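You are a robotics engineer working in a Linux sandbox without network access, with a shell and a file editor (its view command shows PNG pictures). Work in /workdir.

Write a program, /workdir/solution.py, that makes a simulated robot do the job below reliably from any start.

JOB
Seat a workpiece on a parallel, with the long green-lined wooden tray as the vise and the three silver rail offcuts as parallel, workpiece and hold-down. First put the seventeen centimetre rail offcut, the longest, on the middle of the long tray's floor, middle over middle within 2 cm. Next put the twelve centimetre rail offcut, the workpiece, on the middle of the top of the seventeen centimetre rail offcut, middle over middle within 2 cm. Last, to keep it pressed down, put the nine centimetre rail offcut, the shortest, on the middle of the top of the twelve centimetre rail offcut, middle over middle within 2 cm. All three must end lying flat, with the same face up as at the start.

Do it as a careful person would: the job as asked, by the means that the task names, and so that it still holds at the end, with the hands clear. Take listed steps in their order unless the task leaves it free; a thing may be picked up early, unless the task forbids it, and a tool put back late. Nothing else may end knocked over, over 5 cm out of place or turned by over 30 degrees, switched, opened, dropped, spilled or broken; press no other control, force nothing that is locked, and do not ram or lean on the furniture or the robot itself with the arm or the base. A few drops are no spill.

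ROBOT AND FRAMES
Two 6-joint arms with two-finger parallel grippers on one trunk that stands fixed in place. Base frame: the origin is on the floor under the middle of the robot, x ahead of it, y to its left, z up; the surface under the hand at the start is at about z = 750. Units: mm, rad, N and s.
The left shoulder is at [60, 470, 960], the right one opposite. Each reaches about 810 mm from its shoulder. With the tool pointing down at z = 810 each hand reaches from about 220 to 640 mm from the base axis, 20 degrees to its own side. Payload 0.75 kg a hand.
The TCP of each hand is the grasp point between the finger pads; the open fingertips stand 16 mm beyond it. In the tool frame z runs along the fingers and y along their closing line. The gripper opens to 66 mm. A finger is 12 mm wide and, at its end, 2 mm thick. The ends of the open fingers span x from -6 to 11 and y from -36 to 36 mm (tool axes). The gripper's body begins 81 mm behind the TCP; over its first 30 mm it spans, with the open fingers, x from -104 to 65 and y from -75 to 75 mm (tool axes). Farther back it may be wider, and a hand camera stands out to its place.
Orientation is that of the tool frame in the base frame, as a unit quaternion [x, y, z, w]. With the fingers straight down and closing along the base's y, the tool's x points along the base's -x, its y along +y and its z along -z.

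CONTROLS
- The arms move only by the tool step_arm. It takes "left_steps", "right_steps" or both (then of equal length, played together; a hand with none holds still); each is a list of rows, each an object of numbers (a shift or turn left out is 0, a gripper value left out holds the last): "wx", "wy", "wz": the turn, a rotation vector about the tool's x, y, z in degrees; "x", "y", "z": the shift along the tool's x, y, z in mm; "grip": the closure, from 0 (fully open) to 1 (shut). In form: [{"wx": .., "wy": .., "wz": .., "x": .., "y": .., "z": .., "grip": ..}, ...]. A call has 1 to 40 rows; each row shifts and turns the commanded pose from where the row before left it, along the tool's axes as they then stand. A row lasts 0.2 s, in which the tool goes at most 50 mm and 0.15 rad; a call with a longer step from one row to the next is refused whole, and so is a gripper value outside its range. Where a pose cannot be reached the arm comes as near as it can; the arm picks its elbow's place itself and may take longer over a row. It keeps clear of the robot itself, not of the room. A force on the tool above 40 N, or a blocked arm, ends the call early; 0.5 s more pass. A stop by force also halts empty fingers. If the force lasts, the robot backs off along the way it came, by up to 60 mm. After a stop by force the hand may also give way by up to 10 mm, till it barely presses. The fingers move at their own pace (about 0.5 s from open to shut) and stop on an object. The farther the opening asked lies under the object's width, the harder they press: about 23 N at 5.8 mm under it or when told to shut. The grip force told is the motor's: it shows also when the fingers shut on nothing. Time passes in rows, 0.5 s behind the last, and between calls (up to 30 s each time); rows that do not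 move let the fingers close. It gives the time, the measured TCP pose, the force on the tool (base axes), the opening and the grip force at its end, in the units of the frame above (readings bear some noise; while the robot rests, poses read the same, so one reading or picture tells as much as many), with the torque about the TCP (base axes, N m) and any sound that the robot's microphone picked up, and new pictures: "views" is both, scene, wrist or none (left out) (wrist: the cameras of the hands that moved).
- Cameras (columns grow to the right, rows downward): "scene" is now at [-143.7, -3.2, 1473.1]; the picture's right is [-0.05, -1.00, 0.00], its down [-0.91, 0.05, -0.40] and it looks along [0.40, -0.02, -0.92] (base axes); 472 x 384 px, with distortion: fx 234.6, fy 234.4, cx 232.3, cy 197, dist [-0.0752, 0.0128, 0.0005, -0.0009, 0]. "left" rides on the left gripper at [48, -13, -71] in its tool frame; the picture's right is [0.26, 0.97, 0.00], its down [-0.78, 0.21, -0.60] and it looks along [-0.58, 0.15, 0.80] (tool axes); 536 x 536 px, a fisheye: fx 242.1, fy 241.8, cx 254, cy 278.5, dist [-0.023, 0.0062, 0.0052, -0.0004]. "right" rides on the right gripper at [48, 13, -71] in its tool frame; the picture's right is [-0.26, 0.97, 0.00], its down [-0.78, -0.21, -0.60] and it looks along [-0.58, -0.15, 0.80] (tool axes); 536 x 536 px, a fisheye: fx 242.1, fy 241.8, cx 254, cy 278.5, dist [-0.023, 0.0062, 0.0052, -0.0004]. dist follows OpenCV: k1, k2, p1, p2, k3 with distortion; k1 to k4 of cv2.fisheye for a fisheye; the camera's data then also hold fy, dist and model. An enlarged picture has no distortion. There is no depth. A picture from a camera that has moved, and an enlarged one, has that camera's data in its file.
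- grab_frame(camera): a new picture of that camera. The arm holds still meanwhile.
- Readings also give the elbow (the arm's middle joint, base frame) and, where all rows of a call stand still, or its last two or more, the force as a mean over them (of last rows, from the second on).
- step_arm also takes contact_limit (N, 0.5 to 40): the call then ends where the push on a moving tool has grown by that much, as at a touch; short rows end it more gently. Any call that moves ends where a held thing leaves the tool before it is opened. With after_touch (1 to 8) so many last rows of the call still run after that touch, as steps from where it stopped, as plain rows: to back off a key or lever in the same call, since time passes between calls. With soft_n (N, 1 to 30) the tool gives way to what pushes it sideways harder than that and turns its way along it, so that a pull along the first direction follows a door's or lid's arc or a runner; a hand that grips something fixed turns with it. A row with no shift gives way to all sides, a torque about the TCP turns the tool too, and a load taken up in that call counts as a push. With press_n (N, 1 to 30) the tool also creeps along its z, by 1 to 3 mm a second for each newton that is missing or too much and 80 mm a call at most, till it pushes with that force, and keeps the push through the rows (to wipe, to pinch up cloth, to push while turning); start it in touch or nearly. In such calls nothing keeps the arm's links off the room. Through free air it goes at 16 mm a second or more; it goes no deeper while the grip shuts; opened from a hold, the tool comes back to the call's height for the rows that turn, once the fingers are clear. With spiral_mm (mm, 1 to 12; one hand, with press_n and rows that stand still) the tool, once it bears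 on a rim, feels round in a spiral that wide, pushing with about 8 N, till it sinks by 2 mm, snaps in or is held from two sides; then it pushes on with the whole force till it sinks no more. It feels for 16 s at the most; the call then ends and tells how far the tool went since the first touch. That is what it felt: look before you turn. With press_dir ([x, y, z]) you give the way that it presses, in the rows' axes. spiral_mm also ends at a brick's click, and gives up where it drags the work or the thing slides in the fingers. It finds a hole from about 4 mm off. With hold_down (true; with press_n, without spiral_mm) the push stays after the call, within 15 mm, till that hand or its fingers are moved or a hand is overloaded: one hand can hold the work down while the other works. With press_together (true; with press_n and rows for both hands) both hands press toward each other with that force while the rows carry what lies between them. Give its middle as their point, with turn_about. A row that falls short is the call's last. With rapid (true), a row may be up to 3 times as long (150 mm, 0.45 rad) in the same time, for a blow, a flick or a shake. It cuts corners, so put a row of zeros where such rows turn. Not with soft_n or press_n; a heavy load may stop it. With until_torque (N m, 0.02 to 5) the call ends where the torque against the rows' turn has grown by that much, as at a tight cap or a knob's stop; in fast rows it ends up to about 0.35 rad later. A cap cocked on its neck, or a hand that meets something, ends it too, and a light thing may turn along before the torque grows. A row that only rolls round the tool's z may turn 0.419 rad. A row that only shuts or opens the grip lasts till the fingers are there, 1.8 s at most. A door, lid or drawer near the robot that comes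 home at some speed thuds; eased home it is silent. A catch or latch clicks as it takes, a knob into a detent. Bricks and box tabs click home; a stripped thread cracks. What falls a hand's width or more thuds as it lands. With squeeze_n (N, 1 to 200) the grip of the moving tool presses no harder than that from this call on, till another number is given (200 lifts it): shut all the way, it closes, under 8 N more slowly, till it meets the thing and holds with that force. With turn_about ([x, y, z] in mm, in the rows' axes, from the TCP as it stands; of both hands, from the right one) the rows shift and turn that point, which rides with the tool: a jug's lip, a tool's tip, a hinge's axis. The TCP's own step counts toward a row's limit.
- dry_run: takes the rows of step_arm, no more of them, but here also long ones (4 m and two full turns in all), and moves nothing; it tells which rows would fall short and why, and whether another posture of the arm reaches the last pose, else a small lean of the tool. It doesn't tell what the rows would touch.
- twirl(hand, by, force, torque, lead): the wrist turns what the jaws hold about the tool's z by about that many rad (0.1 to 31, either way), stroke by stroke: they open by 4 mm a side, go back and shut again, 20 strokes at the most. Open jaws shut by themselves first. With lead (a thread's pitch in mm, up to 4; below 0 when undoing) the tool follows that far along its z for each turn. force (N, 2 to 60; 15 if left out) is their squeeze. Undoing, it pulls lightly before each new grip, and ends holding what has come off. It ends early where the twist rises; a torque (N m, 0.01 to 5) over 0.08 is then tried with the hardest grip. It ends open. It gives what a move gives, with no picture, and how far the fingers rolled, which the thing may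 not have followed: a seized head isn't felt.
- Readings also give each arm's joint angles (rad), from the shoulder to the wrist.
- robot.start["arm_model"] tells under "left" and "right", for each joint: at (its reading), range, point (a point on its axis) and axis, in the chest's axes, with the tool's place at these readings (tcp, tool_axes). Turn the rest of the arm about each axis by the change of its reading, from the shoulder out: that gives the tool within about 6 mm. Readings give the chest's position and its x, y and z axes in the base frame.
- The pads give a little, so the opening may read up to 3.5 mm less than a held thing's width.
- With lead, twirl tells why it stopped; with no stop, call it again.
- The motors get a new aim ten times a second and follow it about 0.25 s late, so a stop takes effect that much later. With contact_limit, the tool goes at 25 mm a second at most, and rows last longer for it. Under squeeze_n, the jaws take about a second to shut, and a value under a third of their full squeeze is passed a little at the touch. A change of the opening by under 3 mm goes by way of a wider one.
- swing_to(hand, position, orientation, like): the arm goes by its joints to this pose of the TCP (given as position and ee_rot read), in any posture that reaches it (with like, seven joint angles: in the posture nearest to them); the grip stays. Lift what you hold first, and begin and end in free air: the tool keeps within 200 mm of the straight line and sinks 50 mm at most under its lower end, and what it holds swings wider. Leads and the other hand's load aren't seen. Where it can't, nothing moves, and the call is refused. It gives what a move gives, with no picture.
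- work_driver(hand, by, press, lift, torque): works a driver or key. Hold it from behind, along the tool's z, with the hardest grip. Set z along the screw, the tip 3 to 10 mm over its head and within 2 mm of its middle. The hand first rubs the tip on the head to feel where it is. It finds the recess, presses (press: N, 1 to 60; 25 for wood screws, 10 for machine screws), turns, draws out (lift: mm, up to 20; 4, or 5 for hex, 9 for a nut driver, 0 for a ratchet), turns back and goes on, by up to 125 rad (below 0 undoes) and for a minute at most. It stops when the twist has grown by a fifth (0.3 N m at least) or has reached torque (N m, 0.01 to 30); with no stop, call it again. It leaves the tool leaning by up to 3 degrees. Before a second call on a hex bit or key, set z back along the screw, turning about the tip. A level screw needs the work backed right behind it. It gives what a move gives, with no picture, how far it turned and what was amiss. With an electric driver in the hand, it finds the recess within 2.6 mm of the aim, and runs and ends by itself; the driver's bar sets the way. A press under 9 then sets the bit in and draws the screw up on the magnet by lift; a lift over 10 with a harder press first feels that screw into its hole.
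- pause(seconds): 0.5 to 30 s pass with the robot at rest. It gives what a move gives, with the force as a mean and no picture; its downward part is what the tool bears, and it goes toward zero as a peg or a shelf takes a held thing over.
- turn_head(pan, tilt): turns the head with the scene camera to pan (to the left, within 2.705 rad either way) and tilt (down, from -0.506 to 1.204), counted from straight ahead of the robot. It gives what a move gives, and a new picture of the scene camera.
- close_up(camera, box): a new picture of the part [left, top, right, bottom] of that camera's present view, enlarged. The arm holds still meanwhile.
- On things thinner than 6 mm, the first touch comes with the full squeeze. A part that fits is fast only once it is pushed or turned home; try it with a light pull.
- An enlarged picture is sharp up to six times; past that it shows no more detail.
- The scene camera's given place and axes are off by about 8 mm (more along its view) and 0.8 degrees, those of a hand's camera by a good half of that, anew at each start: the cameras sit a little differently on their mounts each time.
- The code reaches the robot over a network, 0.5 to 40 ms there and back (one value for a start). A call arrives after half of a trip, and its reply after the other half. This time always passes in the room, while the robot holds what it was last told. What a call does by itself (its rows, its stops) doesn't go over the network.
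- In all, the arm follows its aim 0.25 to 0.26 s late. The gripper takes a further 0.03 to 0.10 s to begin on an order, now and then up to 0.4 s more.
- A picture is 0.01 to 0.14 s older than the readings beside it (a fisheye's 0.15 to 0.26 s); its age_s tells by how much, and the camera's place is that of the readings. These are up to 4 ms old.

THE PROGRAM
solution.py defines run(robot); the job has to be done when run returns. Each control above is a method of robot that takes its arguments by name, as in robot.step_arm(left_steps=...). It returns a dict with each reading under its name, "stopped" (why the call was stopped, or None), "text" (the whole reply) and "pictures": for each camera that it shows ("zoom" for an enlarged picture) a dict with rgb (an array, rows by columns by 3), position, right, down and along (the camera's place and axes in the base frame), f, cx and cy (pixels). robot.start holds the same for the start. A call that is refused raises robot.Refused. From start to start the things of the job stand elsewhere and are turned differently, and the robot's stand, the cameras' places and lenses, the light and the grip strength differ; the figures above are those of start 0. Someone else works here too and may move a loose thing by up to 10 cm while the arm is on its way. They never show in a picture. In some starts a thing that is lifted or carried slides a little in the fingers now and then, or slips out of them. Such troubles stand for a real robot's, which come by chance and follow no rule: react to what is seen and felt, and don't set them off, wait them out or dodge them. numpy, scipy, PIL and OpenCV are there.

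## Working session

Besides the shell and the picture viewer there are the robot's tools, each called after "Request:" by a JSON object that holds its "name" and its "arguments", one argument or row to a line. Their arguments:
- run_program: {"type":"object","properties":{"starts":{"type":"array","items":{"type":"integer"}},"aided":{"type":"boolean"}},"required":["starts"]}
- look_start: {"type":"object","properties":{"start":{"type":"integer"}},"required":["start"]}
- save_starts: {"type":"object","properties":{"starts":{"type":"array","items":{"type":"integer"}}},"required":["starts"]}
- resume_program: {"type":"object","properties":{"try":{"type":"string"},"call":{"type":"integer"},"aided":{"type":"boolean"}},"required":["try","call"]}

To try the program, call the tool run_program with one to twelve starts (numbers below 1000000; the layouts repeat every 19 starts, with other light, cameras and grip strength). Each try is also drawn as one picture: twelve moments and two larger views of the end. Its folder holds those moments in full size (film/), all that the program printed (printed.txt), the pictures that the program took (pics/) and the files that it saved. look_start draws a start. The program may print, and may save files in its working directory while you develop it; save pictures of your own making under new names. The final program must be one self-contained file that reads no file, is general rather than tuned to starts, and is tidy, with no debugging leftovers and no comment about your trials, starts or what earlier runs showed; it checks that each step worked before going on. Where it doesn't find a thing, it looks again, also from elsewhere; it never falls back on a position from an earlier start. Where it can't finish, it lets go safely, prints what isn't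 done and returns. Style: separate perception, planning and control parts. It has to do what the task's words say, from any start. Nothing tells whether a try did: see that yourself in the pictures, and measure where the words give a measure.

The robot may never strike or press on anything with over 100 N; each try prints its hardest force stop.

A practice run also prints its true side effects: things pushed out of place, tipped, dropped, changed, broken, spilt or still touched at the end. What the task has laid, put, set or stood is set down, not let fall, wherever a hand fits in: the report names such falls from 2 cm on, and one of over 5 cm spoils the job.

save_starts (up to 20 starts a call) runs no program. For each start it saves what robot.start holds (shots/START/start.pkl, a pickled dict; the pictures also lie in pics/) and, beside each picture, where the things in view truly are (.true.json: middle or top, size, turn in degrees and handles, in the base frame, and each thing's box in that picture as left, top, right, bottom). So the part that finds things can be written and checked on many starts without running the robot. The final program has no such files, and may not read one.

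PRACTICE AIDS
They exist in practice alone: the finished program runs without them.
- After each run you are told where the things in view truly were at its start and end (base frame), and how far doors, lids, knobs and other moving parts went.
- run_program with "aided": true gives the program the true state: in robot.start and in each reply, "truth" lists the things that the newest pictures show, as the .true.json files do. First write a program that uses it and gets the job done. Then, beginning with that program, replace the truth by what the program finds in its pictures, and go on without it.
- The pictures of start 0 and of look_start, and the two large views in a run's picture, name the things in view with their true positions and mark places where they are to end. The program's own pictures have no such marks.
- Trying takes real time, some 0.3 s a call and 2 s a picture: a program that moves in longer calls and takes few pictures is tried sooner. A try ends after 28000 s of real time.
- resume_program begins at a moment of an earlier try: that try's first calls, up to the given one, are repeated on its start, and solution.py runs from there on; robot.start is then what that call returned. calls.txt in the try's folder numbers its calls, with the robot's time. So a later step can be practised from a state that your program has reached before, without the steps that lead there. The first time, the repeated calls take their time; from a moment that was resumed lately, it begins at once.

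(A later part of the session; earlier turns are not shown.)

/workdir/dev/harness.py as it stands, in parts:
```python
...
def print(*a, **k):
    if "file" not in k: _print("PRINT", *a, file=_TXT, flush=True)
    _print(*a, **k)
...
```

Request:
{"name": "run_program", "arguments": {
  "starts": [35,13,20,21,22,23,24,25],
  "aided": true
}}

```text
start 35: the program ran to its end; ended at 489 s after 314 calls; force stops 0; side effects: none; picture: runs/018_start35/film.png
truly, at the start (base frame, mm): seventeen centimetre rail offcut middle [206.0, -70.0, 763.0], turned 0.0 degrees; capture tray top [330.0, -50.0, 755.0], turned 0.0 degrees; twelve centimetre rail offcut middle [283.0, -377.0, 763.0], turned -90.0 degrees; nine centimetre rail offcut middle [382.0, 171.0, 763.0], turned -90.0 degrees; clock rocker middle [519.0, -320.0, 813.0], turned to -6.0 degrees (shut -6.0, open 6.0); capture tray middle [330.0, -50.0, 758.0], turned 0.0 degrees; clock reset button middle [471.0, -337.0, 771.0], slid to -0.0 (shut 0.0, open 3.0); clock power switch middle [471.0, -385.0, 772.0], slid to 14.0 (shut 0.0, open 14.0); clock start button middle [471.0, -298.0, 771.0], slid to -0.0 (shut 0.0, open 3.0); chess clock middle [513.0, -320.0, 779.0], turned -90.0 degrees; battery lid catch middle [566.0, -358.0, 781.0], slid to 0.0 (shut 0.0, open 9.0); battery lid middle [560.0, -320.0, 778.0], turned to -0.0 degrees (shut 0.0, open 88.0); clock minutes button middle [471.0, -259.0, 771.0], slid to -0.0 (shut 0.0, open 3.0); score card middle [510.0, -90.0, 750.0], turned -86.0 degrees; eraser middle [465.0, -185.0, 756.0], turned -15.0 degrees; sponge middle [500.0, 215.0, 766.0]
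truly, at the end (base frame, mm): seventeen centimetre rail offcut middle [332.0, -47.0, 768.0], turned 179.0 degrees; capture tray top [330.0, -49.0, 755.0], turned 0.0 degrees; twelve centimetre rail offcut middle [344.0, -206.0, 772.0], turned -90.0 degrees; nine centimetre rail offcut middle [382.0, 171.0, 763.0], turned -90.0 degrees; weighing tray middle [380.0, 370.0, 758.0], turned -90.0 degrees; clock rocker middle [519.0, -320.0, 813.0], turned to -6.0 degrees (shut -6.0, open 6.0); chess clock middle [513.0, -320.0, 779.0], turned -90.0 degrees; kitchen scale tare button middle [514.0, 315.0, 769.0], slid to -0.0 (shut 0.0, open 2.0); battery lid middle [560.0, -320.0, 778.0], turned to -0.0 degrees (shut 0.0, open 88.0); sponge middle [500.0, 215.0, 766.0]; eraser middle [465.0, -185.0, 756.0], turned -15.0 degrees; black king middle [558.0, -613.0, 834.0], turned -96.0 degrees; kitchen scale middle [600.0, 370.0, 759.0], turned -90.0 degrees; black pawn middle [613.0, -562.0, 813.0], turned -90.0 degrees; capture tray middle [330.0, -49.0, 758.0], turned 0.0 degrees
truly, parts that move: clock rocker turns from -6 (shut) to 6 (open) degrees: -6 at the start, -6 to -6 on the way, -6 at the end; clock reset button slides from 0 (shut) to 3 (open) mm: -0 at the start, -0 to -0 on the way, -0 at the end; clock power switch slides from 0 (shut) to 14 (open) mm: 14 at the start, 14 to 14 on the way, 14 at the end; clock start button slides from 0 (shut) to 3 (open) mm: -0 at the start, -0 to -0 on the way, -0 at the end; battery lid catch slides from 0 (shut) to 9 (open) mm: 0 at the start, 0 to 0 on the way, 0 at the end; battery lid turns from 0 (shut) to 88 (open) degrees: -0 at the start, -0 to -0 on the way, -0 at the end; clock minutes button slides from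 0 (shut) to 3 (open) mm: -0 at the start, -0 to -0 on the way, -0 at the end; kitchen scale tare button slides from 0 (shut) to 2 (open) mm: -0 at the start, -0 to -0 on the way, -0 at the end
Setback: the rail lies elsewhere now.
Setback: test drop.
Setback: the tray is not where it was.
Setback: the tray is not where it was.
Setback: the tray is not where it was.
Setback: the tray is not where it was.
Setback: test drop.
Not done: the 120 mm rail is not seated.
Not done: the 90 mm rail is not seated.
Not confirmed: that a rail which fell has the same face up; its faces look alike.
170r-2L-20 170r1L10 DROP170@-1:tilt0 170r0 170r0 170r0 170r0 170r0 120r-5 DROP120@135:tilt79 TILT twelve 79 calls 314 pics 90 t 489 real 850

start 13: the program ran to its end; ended at 339 s after 214 calls; force stops 0; side effects: none; picture: runs/018_start13/film.png
truly, at the start (base frame, mm): seventeen centimetre rail offcut middle [336.0, -73.0, 763.0], turned 0.0 degrees; capture tray top [435.0, 20.0, 755.0], turned -176.0 degrees; twelve centimetre rail offcut middle [307.0, -211.0, 763.0], turned -90.0 degrees; nine centimetre rail offcut middle [412.0, 352.0, 763.0], turned -90.0 degrees; capture tray middle [435.0, 20.0, 758.0], turned -176.0 degrees; clock minutes button middle [571.0, -159.0, 771.0], slid to -0.0 (shut 0.0, open 3.0); eraser middle [565.0, -85.0, 756.0], turned -15.0 degrees; clock rocker middle [619.0, -220.0, 813.0], turned to -6.0 degrees (shut -6.0, open 6.0); chess clock middle [613.0, -220.0, 779.0], turned -90.0 degrees; score card middle [610.0, 10.0, 750.0], turned -86.0 degrees; sponge middle [600.0, 315.0, 766.0]
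truly, at the end (base frame, mm): seventeen centimetre rail offcut middle [441.0, 15.0, 768.0], turned 2.0 degrees; capture tray top [446.0, 19.0, 755.0], turned -176.0 degrees; twelve centimetre rail offcut middle [442.0, 11.0, 793.0], turned -178.0 degrees; nine centimetre rail offcut middle [442.0, 10.0, 818.0], turned 2.0 degrees; weighing tray middle [480.0, 470.0, 758.0], turned -90.0 degrees; sponge middle [600.0, 315.0, 766.0]; kitchen scale tare button middle [614.0, 415.0, 769.0], slid to -0.0 (shut 0.0, open 2.0); clock start button middle [571.0, -198.0, 771.0], slid to -0.0 (shut 0.0, open 3.0); clock rocker middle [619.0, -220.0, 813.0], turned to -6.0 degrees (shut -6.0, open 6.0); black king middle [658.0, -513.0, 834.0], turned -96.0 degrees; chess clock middle [613.0, -220.0, 779.0], turned -90.0 degrees
truly, parts that move: clock minutes button slides from 0 (shut) to 3 (open) mm: -0 at the start, -0 to -0 on the way, -0 at the end; clock rocker turns from -6 (shut) to 6 (open) degrees: -6 at the start, -6 to -6 on the way, -6 at the end; clock power switch slides from 0 (shut) to 14 (open) mm: 14 at the start, 14 to 14 on the way, 14 at the end; clock reset button slides from 0 (shut) to 3 (open) mm: -0 at the start, -0 to -0 on the way, -0 at the end; clock start button slides from 0 (shut) to 3 (open) mm: -0 at the start, -0 to -0 on the way, -0 at the end; kitchen scale tare button slides from 0 (shut) to 2 (open) mm: -0 at the start, -0 to -0 on the way, -0 at the end; battery lid turns from 0 (shut) to 88 (open) degrees: -0 at the start, -0 to -0 on the way, -0 at the end; ink pad lid turns from 0 (shut) to 130 (open) degrees: -0 at the start, -0 to -0 on the way, -0 at the end
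Setback: test drop.
Setback: test drop.
Setback: test drop.
The three rails are stacked in the middle of the tray.
Not confirmed: that a rail which fell has the same face up; its faces look alike.
170l15 DROP170@15:tilt9 170l10 120r20 DROP120@46:tilt0 120r15 90l15 DROP90@52:tilt0 90l15 calls 214 pics 59 t 339 real 571

start 20: the program ran to its end; ended at 362 s after 227 calls; force stops 0; side effects: none; picture: runs/018_start20/film.png
truly, at the start (base frame, mm): seventeen centimetre rail offcut middle [243.0, -123.0, 763.0], turned 0.0 degrees; capture tray top [333.0, -27.0, 755.0], turned -180.0 degrees; twelve centimetre rail offcut middle [384.0, -399.0, 763.0], turned -90.0 degrees; nine centimetre rail offcut middle [405.0, 224.0, 763.0], turned -90.0 degrees; capture tray middle [333.0, -27.0, 758.0], turned -180.0 degrees; clock start button middle [521.0, -298.0, 771.0], slid to -0.0 (shut 0.0, open 3.0); clock reset button middle [521.0, -337.0, 771.0], slid to -0.0 (shut 0.0, open 3.0); clock minutes button middle [521.0, -259.0, 771.0], slid to -0.0 (shut 0.0, open 3.0); clock rocker middle [569.0, -320.0, 813.0], turned to -6.0 degrees (shut -6.0, open 6.0); clock power switch middle [521.0, -385.0, 772.0], slid to 14.0 (shut 0.0, open 14.0); chess clock middle [563.0, -320.0, 779.0], turned -90.0 degrees; eraser middle [515.0, -185.0, 756.0], turned -15.0 degrees; battery lid middle [610.0, -320.0, 778.0], turned to -0.0 degrees (shut 0.0, open 88.0); score card middle [560.0, -90.0, 750.0], turned -86.0 degrees; sponge middle [550.0, 215.0, 766.0]; rubber stamp middle [670.0, 40.0, 789.0], turned -80.0 degrees
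truly, at the end (base frame, mm): seventeen centimetre rail offcut middle [335.0, -28.0, 768.0], turned 0.0 degrees; capture tray top [333.0, -27.0, 755.0], turned -180.0 degrees; twelve centimetre rail offcut middle [336.0, -29.0, 793.0], turned -1.0 degrees; nine centimetre rail offcut middle [355.0, 58.0, 797.0], turned 179.0 degrees; weighing tray middle [430.0, 370.0, 758.0], turned -90.0 degrees; clock power switch middle [521.0, -385.0, 772.0], slid to 14.0 (shut 0.0, open 14.0); clock reset button middle [521.0, -337.0, 771.0], slid to -0.0 (shut 0.0, open 3.0); clock rocker middle [569.0, -320.0, 813.0], turned to -6.0 degrees (shut -6.0, open 6.0); clock start button middle [521.0, -298.0, 771.0], slid to -0.0 (shut 0.0, open 3.0); clock minutes button middle [521.0, -259.0, 771.0], slid to -0.0 (shut 0.0, open 3.0); chess clock middle [563.0, -320.0, 779.0], turned -90.0 degrees; kitchen scale tare button middle [564.0, 315.0, 769.0], slid to -0.0 (shut 0.0, open 2.0); battery lid catch middle [616.0, -358.0, 781.0], slid to 0.0 (shut 0.0, open 9.0); battery lid middle [610.0, -320.0, 778.0], turned to -0.0 degrees (shut 0.0, open 88.0); sponge middle [550.0, 215.0, 766.0]; eraser middle [515.0, -185.0, 756.0], turned -15.0 degrees
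truly, parts that move: clock start button slides from 0 (shut) to 3 (open) mm: -0 at the start, -0 to -0 on the way, -0 at the end; clock reset button slides from 0 (shut) to 3 (open) mm: -0 at the start, -0 to -0 on the way, -0 at the end; clock minutes button slides from 0 (shut) to 3 (open) mm: -0 at the start, -0 to -0 on the way, -0 at the end; clock rocker turns from -6 (shut) to 6 (open) degrees: -6 at the start, -6 to -6 on the way, -6 at the end; clock power switch slides from 0 (shut) to 14 (open) mm: 14 at the start, 14 to 14 on the way, 14 at the end; battery lid turns from 0 (shut) to 88 (open) degrees: -0 at the start, -0 to -0 on the way, -0 at the end; battery lid catch slides from 0 (shut) to 9 (open) mm: 0 at the start, 0 to 0 on the way, 0 at the end; kitchen scale tare button slides from 0 (shut) to 2 (open) mm: -0 at the start, -0 to -0 on the way, -0 at the end
Setback: test drop.
Setback: the rail is not seen under the hand.
Setback: test drop.
Setback: the rail is not where it was.
Setback: test drop.
Setback: the rail is not where it was.
Setback: the 90 mm rail is nowhere to be seen.
Not done: the 90 mm rail is not seated.
Not confirmed: that a rail which fell has the same face up; its faces look alike.
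170r0 DROP170@24:tilt4 170r0 120r0 120r0 DROP120@83:tilt17 120r0 90l5 DROP90@75:tilt44 TILT nine 44 calls 227 pics 76 t 362 real 633

start 21: the program ran to its end; ended at 400 s after 239 calls; force stops 0; side effects: none; picture: runs/018_start21/film.png
truly, at the start (base frame, mm): seventeen centimetre rail offcut middle [323.0, -74.0, 763.0], turned 0.0 degrees; capture tray top [491.0, -25.0, 755.0], turned -2.0 degrees; twelve centimetre rail offcut middle [404.0, -244.0, 763.0], turned -90.0 degrees; nine centimetre rail offcut middle [432.0, 181.0, 763.0], turned -90.0 degrees; capture tray middle [491.0, -25.0, 758.0], turned -2.0 degrees; sponge middle [600.0, 215.0, 766.0]; eraser middle [565.0, -185.0, 756.0], turned -15.0 degrees; weighing tray middle [480.0, 370.0, 758.0], turned -90.0 degrees; score card middle [610.0, -90.0, 750.0], turned -86.0 degrees; clock rocker middle [619.0, -320.0, 813.0], turned to -6.0 degrees (shut -6.0, open 6.0); kitchen scale tare button middle [614.0, 315.0, 769.0], slid to -0.0 (shut 0.0, open 2.0); chess clock middle [613.0, -320.0, 779.0], turned -90.0 degrees; rubber stamp middle [720.0, 40.0, 789.0], turned -80.0 degrees
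truly, at the end (base frame, mm): seventeen centimetre rail offcut middle [491.0, -9.0, 768.0], turned 2.0 degrees; capture tray top [493.0, -22.0, 755.0], turned -1.0 degrees; twelve centimetre rail offcut middle [487.0, -23.0, 793.0], turned 178.0 degrees; nine centimetre rail offcut middle [432.0, 181.0, 763.0], turned -90.0 degrees; weighing tray middle [480.0, 370.0, 758.0], turned -90.0 degrees; clock rocker middle [619.0, -320.0, 813.0], turned to -6.0 degrees (shut -6.0, open 6.0); chess clock middle [613.0, -320.0, 779.0], turned -90.0 degrees; kitchen scale tare button middle [614.0, 315.0, 769.0], slid to -0.0 (shut 0.0, open 2.0); eraser middle [565.0, -185.0, 756.0], turned -15.0 degrees; sponge middle [600.0, 215.0, 766.0]
truly, parts that move: clock rocker turns from -6 (shut) to 6 (open) degrees: -6 at the start, -6 to -6 on the way, -6 at the end; kitchen scale tare button slides from 0 (shut) to 2 (open) mm: -0 at the start, -0 to -0 on the way, -0 at the end; battery lid turns from 0 (shut) to 88 (open) degrees: -0 at the start, -0 to -0 on the way, -0 at the end; clock start button slides from 0 (shut) to 3 (open) mm: -0 at the start, -0 to -0 on the way, -0 at the end; clock minutes button slides from 0 (shut) to 3 (open) mm: -0 at the start, -0 to -0 on the way, -0 at the end; clock power switch slides from 0 (shut) to 14 (open) mm: 14 at the start, 14 to 14 on the way, 14 at the end; clock reset button slides from 0 (shut) to 3 (open) mm: -0 at the start, -0 to -0 on the way, -0 at the end; battery lid catch slides from 0 (shut) to 9 (open) mm: 0 at the start, 0 to 0 on the way, 0 at the end
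Setback: test drop.
Setback: the right arm was stopped (stopped in row 30 (right hand): the held thing left the tool; the commanded pose is now the measured one).
Setback: the rail is not where it was.
Setback: the tray is not where it was.
Setback: the 170 mm rail is nowhere to be seen.
Setback: the rail does not sit in the fingers as it should.
Setback: the right arm was stopped (stopped in row 8 (right hand): the held thing left the tool; the commanded pose is now the measured one).
Not done: the 120 mm rail is not seated.
Not done: the 90 mm rail is not seated.
Not confirmed: that a rail which fell has the same face up; its faces look alike.
170r20 DROP170@32:tilt90 170r20 120r20 170l30relay 120r25 120r25 TILT seventeen 90 calls 239 pics 79 t 400 real 681

start 22: the program ran to its end; ended at 409 s after 257 calls; force stops 0; side effects: none; picture: runs/018_start22/film.png
truly, at the start (base frame, mm): seventeen centimetre rail offcut middle [253.0, 27.0, 763.0], turned 0.0 degrees; capture tray top [376.0, -114.0, 755.0], turned -6.0 degrees; twelve centimetre rail offcut middle [263.0, -292.0, 763.0], turned -90.0 degrees; nine centimetre rail offcut middle [412.0, 327.0, 763.0], turned -90.0 degrees; clock rocker middle [569.0, -270.0, 813.0], turned to -6.0 degrees (shut -6.0, open 6.0); clock reset button middle [521.0, -287.0, 771.0], slid to -0.0 (shut 0.0, open 3.0); clock start button middle [521.0, -248.0, 771.0], slid to -0.0 (shut 0.0, open 3.0); clock power switch middle [521.0, -335.0, 772.0], slid to 14.0 (shut 0.0, open 14.0); clock minutes button middle [521.0, -209.0, 771.0], slid to -0.0 (shut 0.0, open 3.0); chess clock middle [563.0, -270.0, 779.0], turned -90.0 degrees; battery lid middle [610.0, -270.0, 778.0], turned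 to -0.0 degrees (shut 0.0, open 88.0); battery lid catch middle [616.0, -308.0, 781.0], slid to 0.0 (shut 0.0, open 9.0); eraser middle [515.0, -135.0, 756.0], turned -15.0 degrees; capture tray middle [376.0, -114.0, 758.0], turned -6.0 degrees; score card middle [560.0, -40.0, 750.0], turned -86.0 degrees; sponge middle [550.0, 265.0, 766.0]
truly, at the end (base frame, mm): seventeen centimetre rail offcut middle [378.0, -112.0, 768.0], turned -6.0 degrees; capture tray top [376.0, -114.0, 755.0], turned -6.0 degrees; twelve centimetre rail offcut middle [380.0, -111.0, 793.0], turned 174.0 degrees; nine centimetre rail offcut middle [383.0, -112.0, 818.0], turned 174.0 degrees; weighing tray middle [430.0, 420.0, 758.0], turned -90.0 degrees; clock rocker middle [569.0, -270.0, 813.0], turned to -6.0 degrees (shut -6.0, open 6.0); kitchen scale tare button middle [564.0, 365.0, 769.0], slid to -0.0 (shut 0.0, open 2.0); sponge middle [550.0, 265.0, 766.0]; chess clock middle [563.0, -270.0, 779.0], turned -90.0 degrees; capture tray middle [376.0, -114.0, 758.0], turned -6.0 degrees; black king middle [608.0, -563.0, 834.0], turned -96.0 degrees; battery lid middle [610.0, -270.0, 778.0], turned to -0.0 degrees (shut 0.0, open 88.0); eraser middle [515.0, -135.0, 756.0], turned -15.0 degrees; black pawn middle [663.0, -512.0, 813.0], turned -90.0 degrees; kitchen scale middle [650.0, 420.0, 759.0], turned -90.0 degrees
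truly, parts that move: clock rocker turns from -6 (shut) to 6 (open) degrees: -6 at the start, -6 to -6 on the way, -6 at the end; clock reset button slides from 0 (shut) to 3 (open) mm: -0 at the start, -0 to -0 on the way, -0 at the end; clock start button slides from 0 (shut) to 3 (open) mm: -0 at the start, -0 to -0 on the way, -0 at the end; clock power switch slides from 0 (shut) to 14 (open) mm: 14 at the start, 14 to 14 on the way, 14 at the end; clock minutes button slides from 0 (shut) to 3 (open) mm: -0 at the start, -0 to -0 on the way, -0 at the end; battery lid turns from 0 (shut) to 88 (open) degrees: -0 at the start, -0 to -0 on the way, -0 at the end; battery lid catch slides from 0 (shut) to 9 (open) mm: 0 at the start, 0 to 0 on the way, 0 at the end; kitchen scale tare button slides from 0 (shut) to 2 (open) mm: -0 at the start, -0 to -0 on the way, -0 at the end
Setback: test drop.
Setback: the rail lies elsewhere now.
Setback: the right arm was stopped (stopped in row 1 (right hand): the held thing left the tool; the commanded pose is now the measured one).
Setback: test drop.
Setback: the right arm was stopped (stopped in row 10 (right hand): the held thing left the tool; the commanded pose is now the measured one).
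The three rails are stacked in the middle of the tray.
Not confirmed: that a rail which fell has the same face up; its faces look alike.
170r0 DROP170@30:tilt0 170r0 120r0 120r0 120r0 DROP120@104:tilt94 120r0 90l0relay 90r0 90r-10 TILT twelve 90 TILT nine 90 calls 257 pics 70 t 409 real 714

start 23: the program ran to its end; ended at 334 s after 198 calls; force stops 0; side effects: none; picture: runs/018_start23/film.png
truly, at the start (base frame, mm): seventeen centimetre rail offcut middle [235.0, -58.0, 763.0], turned 0.0 degrees; capture tray top [380.0, -50.0, 755.0], turned 0.0 degrees; twelve centimetre rail offcut middle [290.0, -374.0, 763.0], turned -90.0 degrees; nine centimetre rail offcut middle [267.0, 185.0, 763.0], turned -90.0 degrees; capture tray middle [380.0, -50.0, 758.0], turned 0.0 degrees; clock rocker middle [569.0, -320.0, 813.0], turned to -6.0 degrees (shut -6.0, open 6.0); clock reset button middle [521.0, -337.0, 771.0], slid to -0.0 (shut 0.0, open 3.0); clock start button middle [521.0, -298.0, 771.0], slid to -0.0 (shut 0.0, open 3.0); clock power switch middle [521.0, -385.0, 772.0], slid to 14.0 (shut 0.0, open 14.0); clock minutes button middle [521.0, -259.0, 771.0], slid to -0.0 (shut 0.0, open 3.0); chess clock middle [563.0, -320.0, 779.0], turned -90.0 degrees; sponge middle [550.0, 215.0, 766.0]; eraser middle [515.0, -185.0, 756.0], turned -15.0 degrees; battery lid middle [610.0, -320.0, 778.0], turned to -0.0 degrees (shut 0.0, open 88.0); score card middle [560.0, -90.0, 750.0], turned -86.0 degrees; rubber stamp middle [670.0, 40.0, 789.0], turned -80.0 degrees
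truly, at the end (base frame, mm): seventeen centimetre rail offcut middle [377.0, -51.0, 768.0], turned 58.0 degrees; capture tray top [376.0, -50.0, 755.0], turned -1.0 degrees; twelve centimetre rail offcut middle [384.0, -192.0, 774.0], turned -116.0 degrees; nine centimetre rail offcut middle [267.0, 185.0, 763.0], turned -90.0 degrees; weighing tray middle [430.0, 370.0, 758.0], turned -90.0 degrees; clock reset button middle [521.0, -337.0, 771.0], slid to -0.0 (shut 0.0, open 3.0); clock rocker middle [569.0, -320.0, 813.0], turned to -6.0 degrees (shut -6.0, open 6.0); chess clock middle [563.0, -320.0, 779.0], turned -90.0 degrees; kitchen scale tare button middle [564.0, 315.0, 769.0], slid to -0.0 (shut 0.0, open 2.0); battery lid middle [610.0, -320.0, 778.0], turned to -0.0 degrees (shut 0.0, open 88.0); sponge middle [550.0, 215.0, 766.0]; eraser middle [515.0, -185.0, 756.0], turned -15.0 degrees; black king middle [608.0, -613.0, 834.0], turned -96.0 degrees; kitchen scale middle [650.0, 370.0, 759.0], turned -90.0 degrees; capture tray middle [376.0, -50.0, 758.0], turned -1.0 degrees
truly, parts that move: clock rocker turns from -6 (shut) to 6 (open) degrees: -6 at the start, -6 to -6 on the way, -6 at the end; clock reset button slides from 0 (shut) to 3 (open) mm: -0 at the start, -0 to -0 on the way, -0 at the end; clock start button slides from 0 (shut) to 3 (open) mm: -0 at the start, -0 to -0 on the way, -0 at the end; clock power switch slides from 0 (shut) to 14 (open) mm: 14 at the start, 14 to 14 on the way, 14 at the end; clock minutes button slides from 0 (shut) to 3 (open) mm: -0 at the start, -0 to -0 on the way, -0 at the end; battery lid turns from 0 (shut) to 88 (open) degrees: -0 at the start, -0 to -0 on the way, -0 at the end; battery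 lid catch slides from 0 (shut) to 9 (open) mm: 0 at the start, 0 to 0 on the way, 0 at the end; kitchen scale tare button slides from 0 (shut) to 2 (open) mm: -0 at the start, -0 to -0 on the way, -0 at the end
Setback: the rail lies elsewhere now.
Setback: test drop.
Setback: test drop.
Setback: the rail is not where it was.
Setback: the 120 mm rail is nowhere to be seen.
Setback: the 120 mm rail is nowhere to be seen.
Setback: the rail is not where it was.
Setback: the rail is not where it was.
Not done: the 120 mm rail is not seated.
Not done: the 90 mm rail is not seated.
Not confirmed: that a rail which fell has the same face up; its faces look alike.
170r-0L5 170r0 DROP170@-21:tilt90 170r0 120r5 DROP120@117:tilt19 TILT seventeen 90 TILT twelve 19 calls 198 pics 72 t 334 real 574

start 24: the program ran to its end; ended at 351 s after 205 calls; force stops 0; side effects: none; picture: runs/018_start24/film.png
truly, at the start (base frame, mm): seventeen centimetre rail offcut middle [257.0, -127.0, 763.0], turned 0.0 degrees; capture tray top [380.0, -8.0, 755.0], turned -176.0 degrees; twelve centimetre rail offcut middle [317.0, -301.0, 763.0], turned -90.0 degrees; nine centimetre rail offcut middle [307.0, 242.0, 763.0], turned -90.0 degrees; clock minutes button middle [521.0, -259.0, 771.0], slid to -0.0 (shut 0.0, open 3.0); capture tray middle [380.0, -8.0, 758.0], turned -176.0 degrees; clock start button middle [521.0, -298.0, 771.0], slid to -0.0 (shut 0.0, open 3.0); clock rocker middle [569.0, -320.0, 813.0], turned to -6.0 degrees (shut -6.0, open 6.0); eraser middle [515.0, -185.0, 756.0], turned -15.0 degrees; clock reset button middle [521.0, -337.0, 771.0], slid to -0.0 (shut 0.0, open 3.0); clock power switch middle [521.0, -385.0, 772.0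], slid to 14.0 (shut 0.0, open 14.0); chess clock middle [563.0, -320.0, 779.0], turned -90.0 degrees; sponge middle [550.0, 215.0, 766.0]; battery lid middle [610.0, -320.0, 778.0], turned to -0.0 degrees (shut 0.0, open 88.0); score card middle [560.0, -90.0, 750.0], turned -86.0 degrees; weighing tray middle [430.0, 370.0, 758.0], turned -90.0 degrees
truly, at the end (base frame, mm): seventeen centimetre rail offcut middle [381.0, -7.0, 768.0], turned 4.0 degrees; capture tray top [380.0, -7.0, 755.0], turned -176.0 degrees; twelve centimetre rail offcut middle [382.0, -7.0, 793.0], turned -166.0 degrees; nine centimetre rail offcut middle [373.0, 79.0, 797.0], turned 4.0 degrees; weighing tray middle [430.0, 370.0, 758.0], turned -90.0 degrees; clock power switch middle [521.0, -385.0, 772.0], slid to 14.0 (shut 0.0, open 14.0); clock reset button middle [521.0, -337.0, 771.0], slid to -0.0 (shut 0.0, open 3.0); clock rocker middle [569.0, -320.0, 813.0], turned to -6.0 degrees (shut -6.0, open 6.0); clock start button middle [521.0, -298.0, 771.0], slid to -0.0 (shut 0.0, open 3.0); clock minutes button middle [521.0, -259.0, 771.0], slid to -0.0 (shut 0.0, open 3.0); chess clock middle [563.0, -320.0, 779.0], turned -90.0 degrees; kitchen scale tare button middle [564.0, 315.0, 769.0], slid to -0.0 (shut 0.0, open 2.0); battery lid middle [610.0, -320.0, 778.0], turned to -0.0 degrees (shut 0.0, open 88.0); eraser middle [515.0, -185.0, 756.0], turned -15.0 degrees; sponge middle [550.0, 215.0, 766.0]; kitchen scale middle [650.0, 370.0, 759.0], turned -90.0 degrees
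truly, parts that move: clock minutes button slides from 0 (shut) to 3 (open) mm: -0 at the start, -0 to -0 on the way, -0 at the end; clock start button slides from 0 (shut) to 3 (open) mm: -0 at the start, -0 to -0 on the way, -0 at the end; clock rocker turns from -6 (shut) to 6 (open) degrees: -6 at the start, -6 to -6 on the way, -6 at the end; clock reset button slides from 0 (shut) to 3 (open) mm: -0 at the start, -0 to -0 on the way, -0 at the end; clock power switch slides from 0 (shut) to 14 (open) mm: 14 at the start, 14 to 14 on the way, 14 at the end; battery lid turns from 0 (shut) to 88 (open) degrees: -0 at the start, -0 to -0 on the way, -0 at the end; kitchen scale tare button slides from 0 (shut) to 2 (open) mm: -0 at the start, -0 to -0 on the way, -0 at the end; battery lid catch slides from 0 (shut) to 9 (open) mm: 0 at the start, 0 to 0 on the way, 0 at the end
Setback: test drop.
Setback: the right arm was stopped (stopped in row 13 (right hand): the held thing left the tool; the commanded pose is now the measured one).
Setback: test drop.
Setback: the rail is not where it was.
Setback: the 90 mm rail is nowhere to be seen.
Setback: the rail is not where it was.
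Not done: the 90 mm rail is not seated.
Not confirmed: that a rail which fell has the same face up; its faces look alike.
170r0 DROP170@14:tilt4 170r0 120r5 120r5 90l10 DROP90@42:tilt46 TILT twelve 90 TILT nine 46 calls 205 pics 66 t 351 real 607

start 25: the program ran to its end; ended at 422 s after 261 calls; force stops 0; side effects: none; picture: runs/018_start25/film.png
truly, at the start (base frame, mm): seventeen centimetre rail offcut middle [283.0, -133.0, 763.0], turned 0.0 degrees; capture tray top [386.0, -120.0, 755.0], turned 6.0 degrees; twelve centimetre rail offcut middle [370.0, -307.0, 763.0], turned -90.0 degrees; nine centimetre rail offcut middle [378.0, 134.0, 763.0], turned -90.0 degrees; clock start button middle [521.0, -298.0, 771.0], slid to -0.0 (shut 0.0, open 3.0); clock reset button middle [521.0, -337.0, 771.0], slid to -0.0 (shut 0.0, open 3.0); clock minutes button middle [521.0, -259.0, 771.0], slid to -0.0 (shut 0.0, open 3.0); clock rocker middle [569.0, -320.0, 813.0], turned to -6.0 degrees (shut -6.0, open 6.0); clock power switch middle [521.0, -385.0, 772.0], slid to 14.0 (shut 0.0, open 14.0); capture tray middle [386.0, -120.0, 758.0], turned 6.0 degrees; chess clock middle [563.0, -320.0, 779.0], turned -90.0 degrees; eraser middle [515.0, -185.0, 756.0], turned -15.0 degrees; sponge middle [550.0, 215.0, 766.0]; score card middle [560.0, -90.0, 750.0], turned -86.0 degrees; rubber stamp middle [670.0, 40.0, 789.0], turned -80.0 degrees; pencil middle [635.0, -90.0, 754.0], turned -96.0 degrees
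truly, at the end (base frame, mm): seventeen centimetre rail offcut middle [383.0, -118.0, 768.0], turned 3.0 degrees; capture tray top [386.0, -120.0, 755.0], turned 5.0 degrees; twelve centimetre rail offcut middle [381.0, -116.0, 793.0], turned 10.0 degrees; nine centimetre rail offcut middle [431.0, -191.0, 775.0], turned -175.0 degrees; weighing tray middle [430.0, 370.0, 758.0], turned -90.0 degrees; clock rocker middle [569.0, -320.0, 813.0], turned to -6.0 degrees (shut -6.0, open 6.0); chess clock middle [563.0, -320.0, 779.0], turned -90.0 degrees; kitchen scale tare button middle [564.0, 315.0, 769.0], slid to -0.0 (shut 0.0, open 2.0); capture tray middle [386.0, -120.0, 758.0], turned 5.0 degrees; battery lid middle [610.0, -320.0, 778.0], turned to -0.0 degrees (shut 0.0, open 88.0); eraser middle [515.0, -185.0, 756.0], turned -15.0 degrees; sponge middle [550.0, 215.0, 766.0]; black king middle [608.0, -613.0, 834.0], turned -96.0 degrees; kitchen scale middle [650.0, 370.0, 759.0], turned -90.0 degrees
truly, parts that move: clock start button slides from 0 (shut) to 3 (open) mm: -0 at the start, -0 to -0 on the way, -0 at the end; clock reset button slides from 0 (shut) to 3 (open) mm: -0 at the start, -0 to -0 on the way, -0 at the end; clock minutes button slides from 0 (shut) to 3 (open) mm: -0 at the start, -0 to -0 on the way, -0 at the end; clock rocker turns from -6 (shut) to 6 (open) degrees: -6 at the start, -6 to -6 on the way, -6 at the end; clock power switch slides from 0 (shut) to 14 (open) mm: 14 at the start, 14 to 14 on the way, 14 at the end; battery lid turns from 0 (shut) to 88 (open) degrees: -0 at the start, -0 to -0 on the way, -0 at the end; battery lid catch slides from 0 (shut) to 9 (open) mm: 0 at the start, 0 to 0 on the way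, 0 at the end; kitchen scale tare button slides from 0 (shut) to 2 (open) mm: -0 at the start, -0 to -0 on the way, -0 at the end
Setback: test drop.
Setback: the rail has slid to the fingertips.
Setback: the right arm was stopped (stopped in row 20 (right hand): the held thing left the tool; the commanded pose is now the measured one).
Setback: the right arm was stopped (stopped in row 1 (right hand): the held thing left the tool; the commanded pose is now the measured one).
Setback: test drop.
Setback: the fingers are not around the rail's middle.
Not done: the 90 mm rail is not seated.
Not confirmed: that a rail which fell has the same face up; its faces look alike.
170r0 DROP170@36:tilt0 170r0 170r0 120r0 120r0 120r-5 90l0relay 90r0 DROP90@75:tilt81 90r-5 TILT twelve 90 TILT nine 81 calls 261 pics 69 t 422 real 721
```

```bash
cd /workdir/runs && for f in $(grep -l "STOPPED.*held thing" 0*/trace.txt); do echo "== $f"; grep -n -B3 -A7 "STOPPED.*held thing" $f | grep -v "PRINT\|dry\|^--" | sed 's/err \[.*w\([0-9.]*\) el.*/w\1/; s/stopped in row/row/; s/: the held thing left the tool; the comma//' | cut -c1-150 | grep -v "tray\|fingers" | head -24; done 2>/dev/null | head -150
```

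```text
== 011_start0/trace.txt
25-   c24 t31 r at [244.   85.8 814.1] err [0.  0.3 1.4] dq [-1  1 -7  3  7 -4] fr [-28  23  -7   6] w24.9 
26-  #9 trackH 170 [244.3  82.9 805.9] h89.2 p0.1 d [ 0.1  1.3 -0.2] si0.90/0.6 sl1.00/1.0 fr1.00/0.8 ba1.00/0.5 true [245.0, 84.0, 805.0] 0.0
27-     held [ 3.  -0.3  8.4] h0.4 p0.2
28:   STOPPED step_arm row 12 (right hand)nded pose is now the measured one
30-   c28 t38 r at [355.7 -45.3 894.5] err [2.5 2.2 9.5] dq [ -2 -14  -8   1  -1   6] fr [-28  23  -7   6] w0.0 feel
31-   c29 t40 r at [371.7 -50.8 917.1] err [0.6 2.9 7.1] dq [  3  -7 -11  -2   3   6] fr [-27  24  -5   5] w0.0 
33-  #10 trackS 170 None d None si0.00/1.0 sl0.00/1.0 fr0.38/1.0 ba0.00/1.0 true [273.0, 4.0, 763.0] 93.0
34-  #10 find [170] 
35-   c32 r jaws 40.0 -> 39.9 at [ 303.7 -400.1 1020. ]
== 012_start9/trace.txt
128-  #31 trackL 90 [319.3 146.3 768.5] h-179.5 p0.7 d [-0.5 -0.3 -1.2] si0.97/0.9 sl0.93/1.0 fr1.00/1.0 ba1.00/1.0 true [321.0, 144.0, 763.0] -90.0
129-   c109 l jaws 0 -> 24.4 at [318.1 144.7 777.8]
130-   c110 t167 l at [315.9 145.5 794.5] w24.4
131:   STOPPED step_arm row 6 (left hand)nded pose is now the measured one
133-   c113 t172 l at [355.2 145.  933.5] w0.1
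134-   c115 l jaws 40.0 -> 40.0 at [ 301.4  400.7 1027.2]
135-   c116 t180 r at [451.3 -35.1 929.5] w39.4
137-  #32 trackS 90 [436.  -44.9 817.5] h88.5 p-0.0 d [-12.8   4.6  -0. ] si0.55/1.0 sl0.81/1.0 fr0.00/1.0 ba1.00/1.0 true [320.0, 147.0, 763.0] -86.0
138-  #32 trackS 120 [441.5 -32.4 792.4] h87.9 p-0.0 d [ 0.4 -0.9 -0.1] si1.00/1.0 sl0.76/1.0 fr0.75/1.0 ba1.00/1.0 true [446.0, -37.0, 793.0] -1.0
== 014_start15/trace.txt
127-   c108 t178 l at [295.6 247.5 849. ] w24.5
128-  #34 trackH 90 [293.9 248.  839.8] h-1.2 p0.3 d [ 0.1  0.6 -0.2] si1.00/0.5 sl0.98/1.0 fr1.00/0.9 ba1.00/1.0 true [286.0, 242.0, 839.0] -90.0
129-     held [2.7 0.6 9.2] h0.5 p-4.8
130:   STOPPED step_arm row 25 (left hand)nded pose is now the measured one
132-   c112 t187 l at [393.9 107.4 911.1] w0.2
133-   c113 t190 l at [388.2  21.9 962.7] w0.2
135-  #35 trackS 90 None d None si0.43/1.0 sl1.00/1.0 fr0.75/1.0 ba0.12/1.0 true [416.0, 176.0, 763.0] 88.0 TILT180
136-  #35 trackS 120 [385.8  25.9 792.5] h84.6 p0.0 d [ 0.9 -1.2 -0. ] si1.00/1.0 sl1.00/1.0 fr1.00/1.0 ba1.00/1.0 true [380.0, 25.0, 793.0] -6.0
137-   c116 l jaws 40.0 -> 40.2 at [ 304.5  398.3 1029.2]
== 017_start13/trace.txt
151-   c125 t198 l at [414.5 356.2 806.7] w24.4
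152-  #39 trackH 90 [413.5 354.5 799.4] h-176.6 p-1.1 d [ 0.2  1.6 -0.2] si1.00/0.4 sl1.00/0.9 fr0.50/1.0 ba1.00/1.0 true [412.0, 351.0, 800.0] -91.0 
153-     held [0.9 1.6 7.3] h0.6 p-16.6
154:   STOPPED step_arm row 28 (left hand) [417.4, 135.4, 833.9] [299.9, -400.4, 1025.2]
156-   c129 t208 l at [408.2 161.7 938.9] w0.2
157-   c131 l jaws 40.0 -> 40.1 at [ 300.6  394.8 1025.7]
158-   c132 t215 l at [429.7  27.2 931.9] w40.1
160-  #40 trackS 90 None d None si0.02/1.0 sl0.50/1.0 fr0.12/1.0 ba0.75/1.0 true [411.0, 173.0, 772.0] 30.0 TILT13
161-  #40 trackS 120 [433.1  13.4 792.4] h98.5 p-0.0 d [-4.6  1.6 -0.1] si1.00/1.0 sl1.00/1.0 fr1.00/1.0 ba0.62/1.0 true [435.0, 14.0, 793.0] -176.0
== 017_start15/trace.txt
121-   c102 t162 l at [293.  249.2 812.5] w24.5
122-  #29 trackH 90 [291.4 249.2 804.6] h-0.7 p-0.8 d [0.  0.2 0.3] si1.00/0.5 sl0.98/1.0 fr1.00/0.9 ba1.00/1.0 true [284.0, 244.0, 803.0] -90.0
123-     held [2.5 0.2 7.9] h0.2 p-5.8
124:   STOPPED step_arm row 15 (left hand) [353.0, 208.2, 804.9] [300.5, -400.0, 1024.7]
126-   c106 t170 l at [346.6 214.6 935.3] w0.0
127-   c108 l jaws 40.0 -> 40.0 at [ 305.   398.9 1028.3]
128-   c109 t177 l at [388.5  21.1 932.3] w40.0
130-  #30 trackS 90 None d None si0.50/1.0 sl0.90/1.0 fr0.75/1.0 ba0.12/1.0 true [321.0, 215.0, 763.0] -128.0
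131-  #30 trackS 120 [384.8  25.6 792.4] h84.7 p0.0 d [ 0.4  0.2 -0.1] si1.00/1.0 sl1.00/1.0 fr0.88/1.0 ba1.00/1.0 true [379.0, 25.0, 793.0] -6.0
== 018_start21/trace.txt
97-   c83 t126 r at [ 395.3 -244.7  810.2] w24.7
98-  #26 trackH 120 [ 397.1 -243.3  802.5] h-179.2 p-0.3 d [-0.1 -1.   0. ] si1.00/0.4 sl0.91/0.9 fr1.00/1.0 ba1.00/1.0 true [403.0, -243.0, 803.0] -9
99-     held [ 4.6 -1.   6.6] h0.8 p-20.3
100:   STOPPED step_arm row 30 (right hand): the held thing left the tool; the comm [299.4, 399.8, 1026.4] [482.3, -84.5, 823.7]
102-   c87 t137 r at [ 481.  -117.1  941.7] w0.0
103-   c89 r jaws 40.0 -> 40.0 at [ 308.8 -397.4 1024.6]
104-   c90 t144 r at [466.4 -36.  934. ] w40.0
106-  #27 trackS 120 None d None si0.29/1.0 sl0.60/1.0 fr0.12/1.0 ba0.50/1.0 true [480.0, -131.0, 784.0] -175.0 TILT15
107-  #27 trackS 170 [486.9  -1.4 767.6] h88.1 p-0.0 d [13.3  2.1  0.1] si0.93/1.0 sl0.85/1.0 fr1.00/1.0 ba0.25/1.0 true [489.0, -11.0, 768.0] 128.0 T
285-  #77 trackH 120 [486.1 -85.  813.1] h88.6 p-0.1 d [ 0.1  0.  -0.1] si0.85/0.4 sl0.98/0.9 fr0.57/0.9 ba1.00/1.0 true [490.0, -93.0, 816.0] 178.0 T
286-     held [ 3.7 -0.8  9.3] h-0.1 p-25.2
288:   STOPPED step_arm row 8 (right hand) [299.6, 400.2, 1026.4] [482.2, -8.1, 822.0]
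290-   c234 t390 r at [481.4 -50.2 943.1] w0.0
291-   c236 r jaws 40.0 -> 40.0 at [ 308.7 -397.7 1024.4]
292-   c237 t396 r at [478.3 -24.  933.1] w40.0
294-  #78 trackS 120 [487.6 -13.1 792.4] h88.1 p-0.0 d [-14.4   3.2  -0.1] si0.98/1.0 sl1.00/1.0 fr1.00/1.0 ba1.00/1.0 true [487.0, -23.0, 793.0] 178.
295-  #78 trackS 170 None d None si0.29/1.0 sl0.82/1.0 fr1.00/1.0 ba0.75/1.0 true [491.0, -9.0, 768.0] 2.0 TILT90
== 018_start22/trace.txt
102-   c88 r jaws 0 -> 24.9 at [ 332.7 -310.   768.5]
103-   c89 t128 r at [ 331.1 -311.   786.7] w24.9
104-   c90 t129 r at [ 330.2 -313.1  812.7] w0.1
105:   STOPPED step_arm row 1 (right hand) [299.5, 400.4, 1027.0] [331.9, -311.1, 814.3]
107-   c93 t134 r at [ 329.3 -311.6  928.6] w0.1
108-   c95 r jaws 40.0 -> 40.1 at [ 297.2 -401.1 1018.6]
109-   c96 t140 r at [405.1 -89.3 931.1] w40.1
111-  #26 trackS 120 None d None si0.00/1.0 sl1.00/1.0 fr0.00/1.0 ba0.12/1.0 true [327.0, -356.0, 763.0] -94.0 TILT90
112-  #26 trackS 170 [ 379.3 -117.4  767.5] h85.4 p-0.0 d [ 2.2 -1.9 -0. ] si1.00/1.0 sl0.98/1.0 fr1.00/1.0 ba1.00/1.0 true [378.0, -112.0, 768.0] -6.
243-   c216 t342 r at [280.9 -12.1 809.5] w24.6
244-  #60 trackH 90 [281.6 -14.5 803.3] h86.0 p0.3 d [ 0.1 -0.8  0.2] si1.00/0.5 sl0.97/0.9 fr1.00/0.9 ba1.00/1.0 true [278.0, -11.0, 803.0] 174.0
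245-     held [ 2.5 -0.8  6.5] h-0.1 p0.2
246:   STOPPED step_arm row 10 (right hand): the held thing left the tool; the comm [300.6, 400.4, 1025.3] [320.1, -109.0, 844.2]
248-   c220 t348 r at [ 322.2 -107.2  930.5] w0.0
249-   c222 r jaws 40.0 -> 40.0 at [ 301.  -401.1 1022.8]
250-   c223 t355 r at [405.3 -93.4 929.8] w40.0
252-  #61 trackS 90 None d None si0.57/1.0 sl0.81/1.0 fr0.00/1.0 ba0.75/1.0 true [283.0, -63.0, 763.0] -171.0 TILT90
253-  #61 trackS 120 [ 381.6 -116.8  792.1] h86.1 p-0.0 d [ 1.3 -2.8 -0.4] si1.00/1.0 sl0.97/1.0 fr0.75/1.0 ba1.00/1.0 true [381.0, -111.0, 793.0] 175
== 018_start24/trace.txt
99-   c86 t126 r at [ 315.3 -299.2  811.6] w24.6
100-  #25 trackH 120 [ 314.8 -299.8  801.7] h-0.9 p1.5 d [ 0.2 -0.8 -3.7] si1.00/0.5 sl0.95/1.0 fr1.00/1.0 ba1.00/1.0 true [319.0, -301.0, 805.0] -90.
101-     held [ 1.6 -0.8 10.2] h-0.1 p-3.5
102:   STOPPED step_arm row 13 (right hand): the held thing left the tool; the comm [298.9, 400.6, 1026.7] [357.4, -227.8, 813.3]
104-   c90 t134 r at [ 348.8 -234.1  934.1] w0.1
105-   c92 r jaws 40.0 -> 39.6 at [ 298.4 -394.7 1022.9]
106-   c93 t141 r at [380.3  -7.2 934.7] w39.6
108-  #26 trackS 120 None d None si0.00/1.0 sl0.83/1.0 fr1.00/1.0 ba0.12/1.0 true [346.0, -265.0, 763.0] 128.0 TILT90
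109-  #26 trackS 170 [376.6  -9.5 767.4] h94.1 p-0.0 d [ 0.3 -0.8 -0.1] si1.00/1.0 sl0.84/1.0 fr1.00/1.0 ba1.00/1.0 true [381.0, -7.0, 768.0] 4.0
== 018_start25/trace.txt
129-   c112 t173 r at [ 374.3 -306.8  812. ] w24.8
130-  #30 trackH 120 [ 370.9 -307.   803.9] h-3.7 p1.1 d [ 0.1 -0.6 -0.1] si1.00/0.6 sl0.93/1.0 fr1.00/0.9 ba1.00/1.0 true [371.0, -307.0, 805.0] -90.
131-     held [ 3.5 -0.6  8.4] h0.2 p1.3
132:   STOPPED step_arm row 20 (right hand): the held thing left the tool; the comm [298.9, 400.1, 1026.1] [387.4, -269.7, 822.7]
134-   c116 t182 r at [ 388.1 -270.6  932.7] w0.1
135-   c118 r jaws 40.0 -> 40.2 at [ 301.2 -399.1 1024.5]
136-   c119 t188 r at [412.8 -91.8 930.8] w40.2
138-  #31 trackS 120 None d None si0.00/1.0 sl1.00/1.0 fr1.00/1.0 ba0.00/1.0 true [388.0, -301.0, 763.0] 123.0 TILT90
139-  #31 trackS 170 [ 383.2 -116.2  767.6] h92.4 p-0.0 d [ 0.3 -1.   0.1] si1.00/1.0 sl0.99/1.0 fr1.00/1.0 ba1.00/1.0 true [387.0, -119.0, 768.0] 5.0
153-   c133 r jaws 0 -> 24.7 at [ 390.4 -299.9  770.2]
154-   c134 t209 r at [ 389.7 -300.9  789. ] w24.7
155-   c135 t211 r at [ 388.8 -300.6  812.3] w0.0
156:   STOPPED step_arm row 1 (right hand) [298.9, 400.1, 1026.1] [389.2, -299.8, 811.7]
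158-   c138 t215 r at [ 390.5 -299.6  931.5] w0.0
159-   c140 r jaws 40.0 -> 40.1 at [ 301.1 -399.  1024.6]
160-   c141 t221 r at [406.6 -89.4 930. ] w40.1
162-  #36 trackS 120 None d None si0.07/1.0 sl1.00/1.0 fr0.00/1.0 ba1.00/1.0 true [390.0, -309.0, 763.0] -159.0 TILT90
163-  #36 trackS 170 [ 383.2 -116.6  767.7] h92.4 p-0.0 d [ 0.4 -1.   0.2] si1.00/1.0 sl0.99/1.0 fr1.00/1.0 ba1.00/1.0 true [387.0, -119.0, 768.0] 5.0
```

```bash
cd /workdir/runs && python - <<'E'
import glob,re,numpy as np
n=0;rows=[]
for f in sorted(glob.glob('01[1-8]*/trace.txt')):
    seq=None;out=[]
    for l in open(f):
        if l.startswith('PLAN'):
            seq=dict(L=l.split()[1],z=[],p=[],x=[],out=False,pitch=float(l.split()[4]));out.append(seq)
        elif seq is not None and l.startswith('     held'):
            m=re.match(r'\s*held \[(.*)\] h(\S+) p(\S+)',l);v=list(map(float,m[1].split()));seq['z'].append(v[2]);seq['x'].append(v[0]);seq['p'].append(float(m[3]))
        elif seq is not None and 'held thing' in l: seq['out']=True
    s=''
    for q in out:
        if not q['z'] and not q['out']: continue
        n+=1
        z=np.array([8.5]+q['z']);p=np.array([-q['pitch']]+q['p'])
        ev=[f"{i}:{d:+.0f}mm/{e:+.0f}d" for i,(d,e) in enumerate(zip(np.diff(z),np.diff(p))) if abs(d)>(4.5 if i==0 else 2.5)]
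        s+=f" {q['L']}"+(f"[{' '.join(ev)}]" if ev else '')+('OUT' if q['out'] else '')
    if '[' in s or 'OUT' in s: print(f[:-10],s)
    else: rows.append(f[:-10])
print(n,'carries; quiet runs',len(rows),*rows)
E
```

```text
011_start0  170OUT 170 120 90 90
012_start16  170[1:+3mm/+0d] 120
012_start18  170 120[1:+6mm/+1d] 120[1:+4mm/+1d] 90
012_start2  170 120 90 90[2:+3mm/+2d]
012_start9  170[2:-3mm/+1d] 120 90OUT 90
013_start1  170 120[1:+3mm/+1d] 90
013_start16  170[0:+22mm/+0d] 120[2:+3mm/-2d] 90
013_start3  170 120 90 90[1:-3mm/-4d]
014_start13  170[1:+4mm/+0d] 120 90[1:+4mm/+0d]
014_start15  170 120 90OUT 90
014_start35  170[0:+16mm/-1d]
014_start6  170 120 90[1:+4mm/-2d]
017_start13  170 120 90OUT
017_start14  170[1:+3mm/-2d] 120 90[1:+5mm/+1d]
017_start15  170[1:+3mm/+0d] 120[1:-4mm/-4d] 90OUT 90
017_start7  170 120[1:-3mm/-1d] 90
018_start13  170 170 120 120 90 90[1:+5mm/+2d]
018_start21  170 170 120OUT 170 120 120OUT
018_start22  170 170 120OUT 120 120 90 90OUT 90
018_start24  170 170 120OUT 120 90
018_start25  170 170[0:+17mm/-1d] 170 120OUT 120OUT 120[1:+3mm/+2d] 90 90
124 carries; quiet runs 14 011_start16 011_start2 012_start0 013_start10 013_start12 013_start17 014_start11 014_start12 014_start14 017_start35 017_start8 018_start20 018_start23 018_start35
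```

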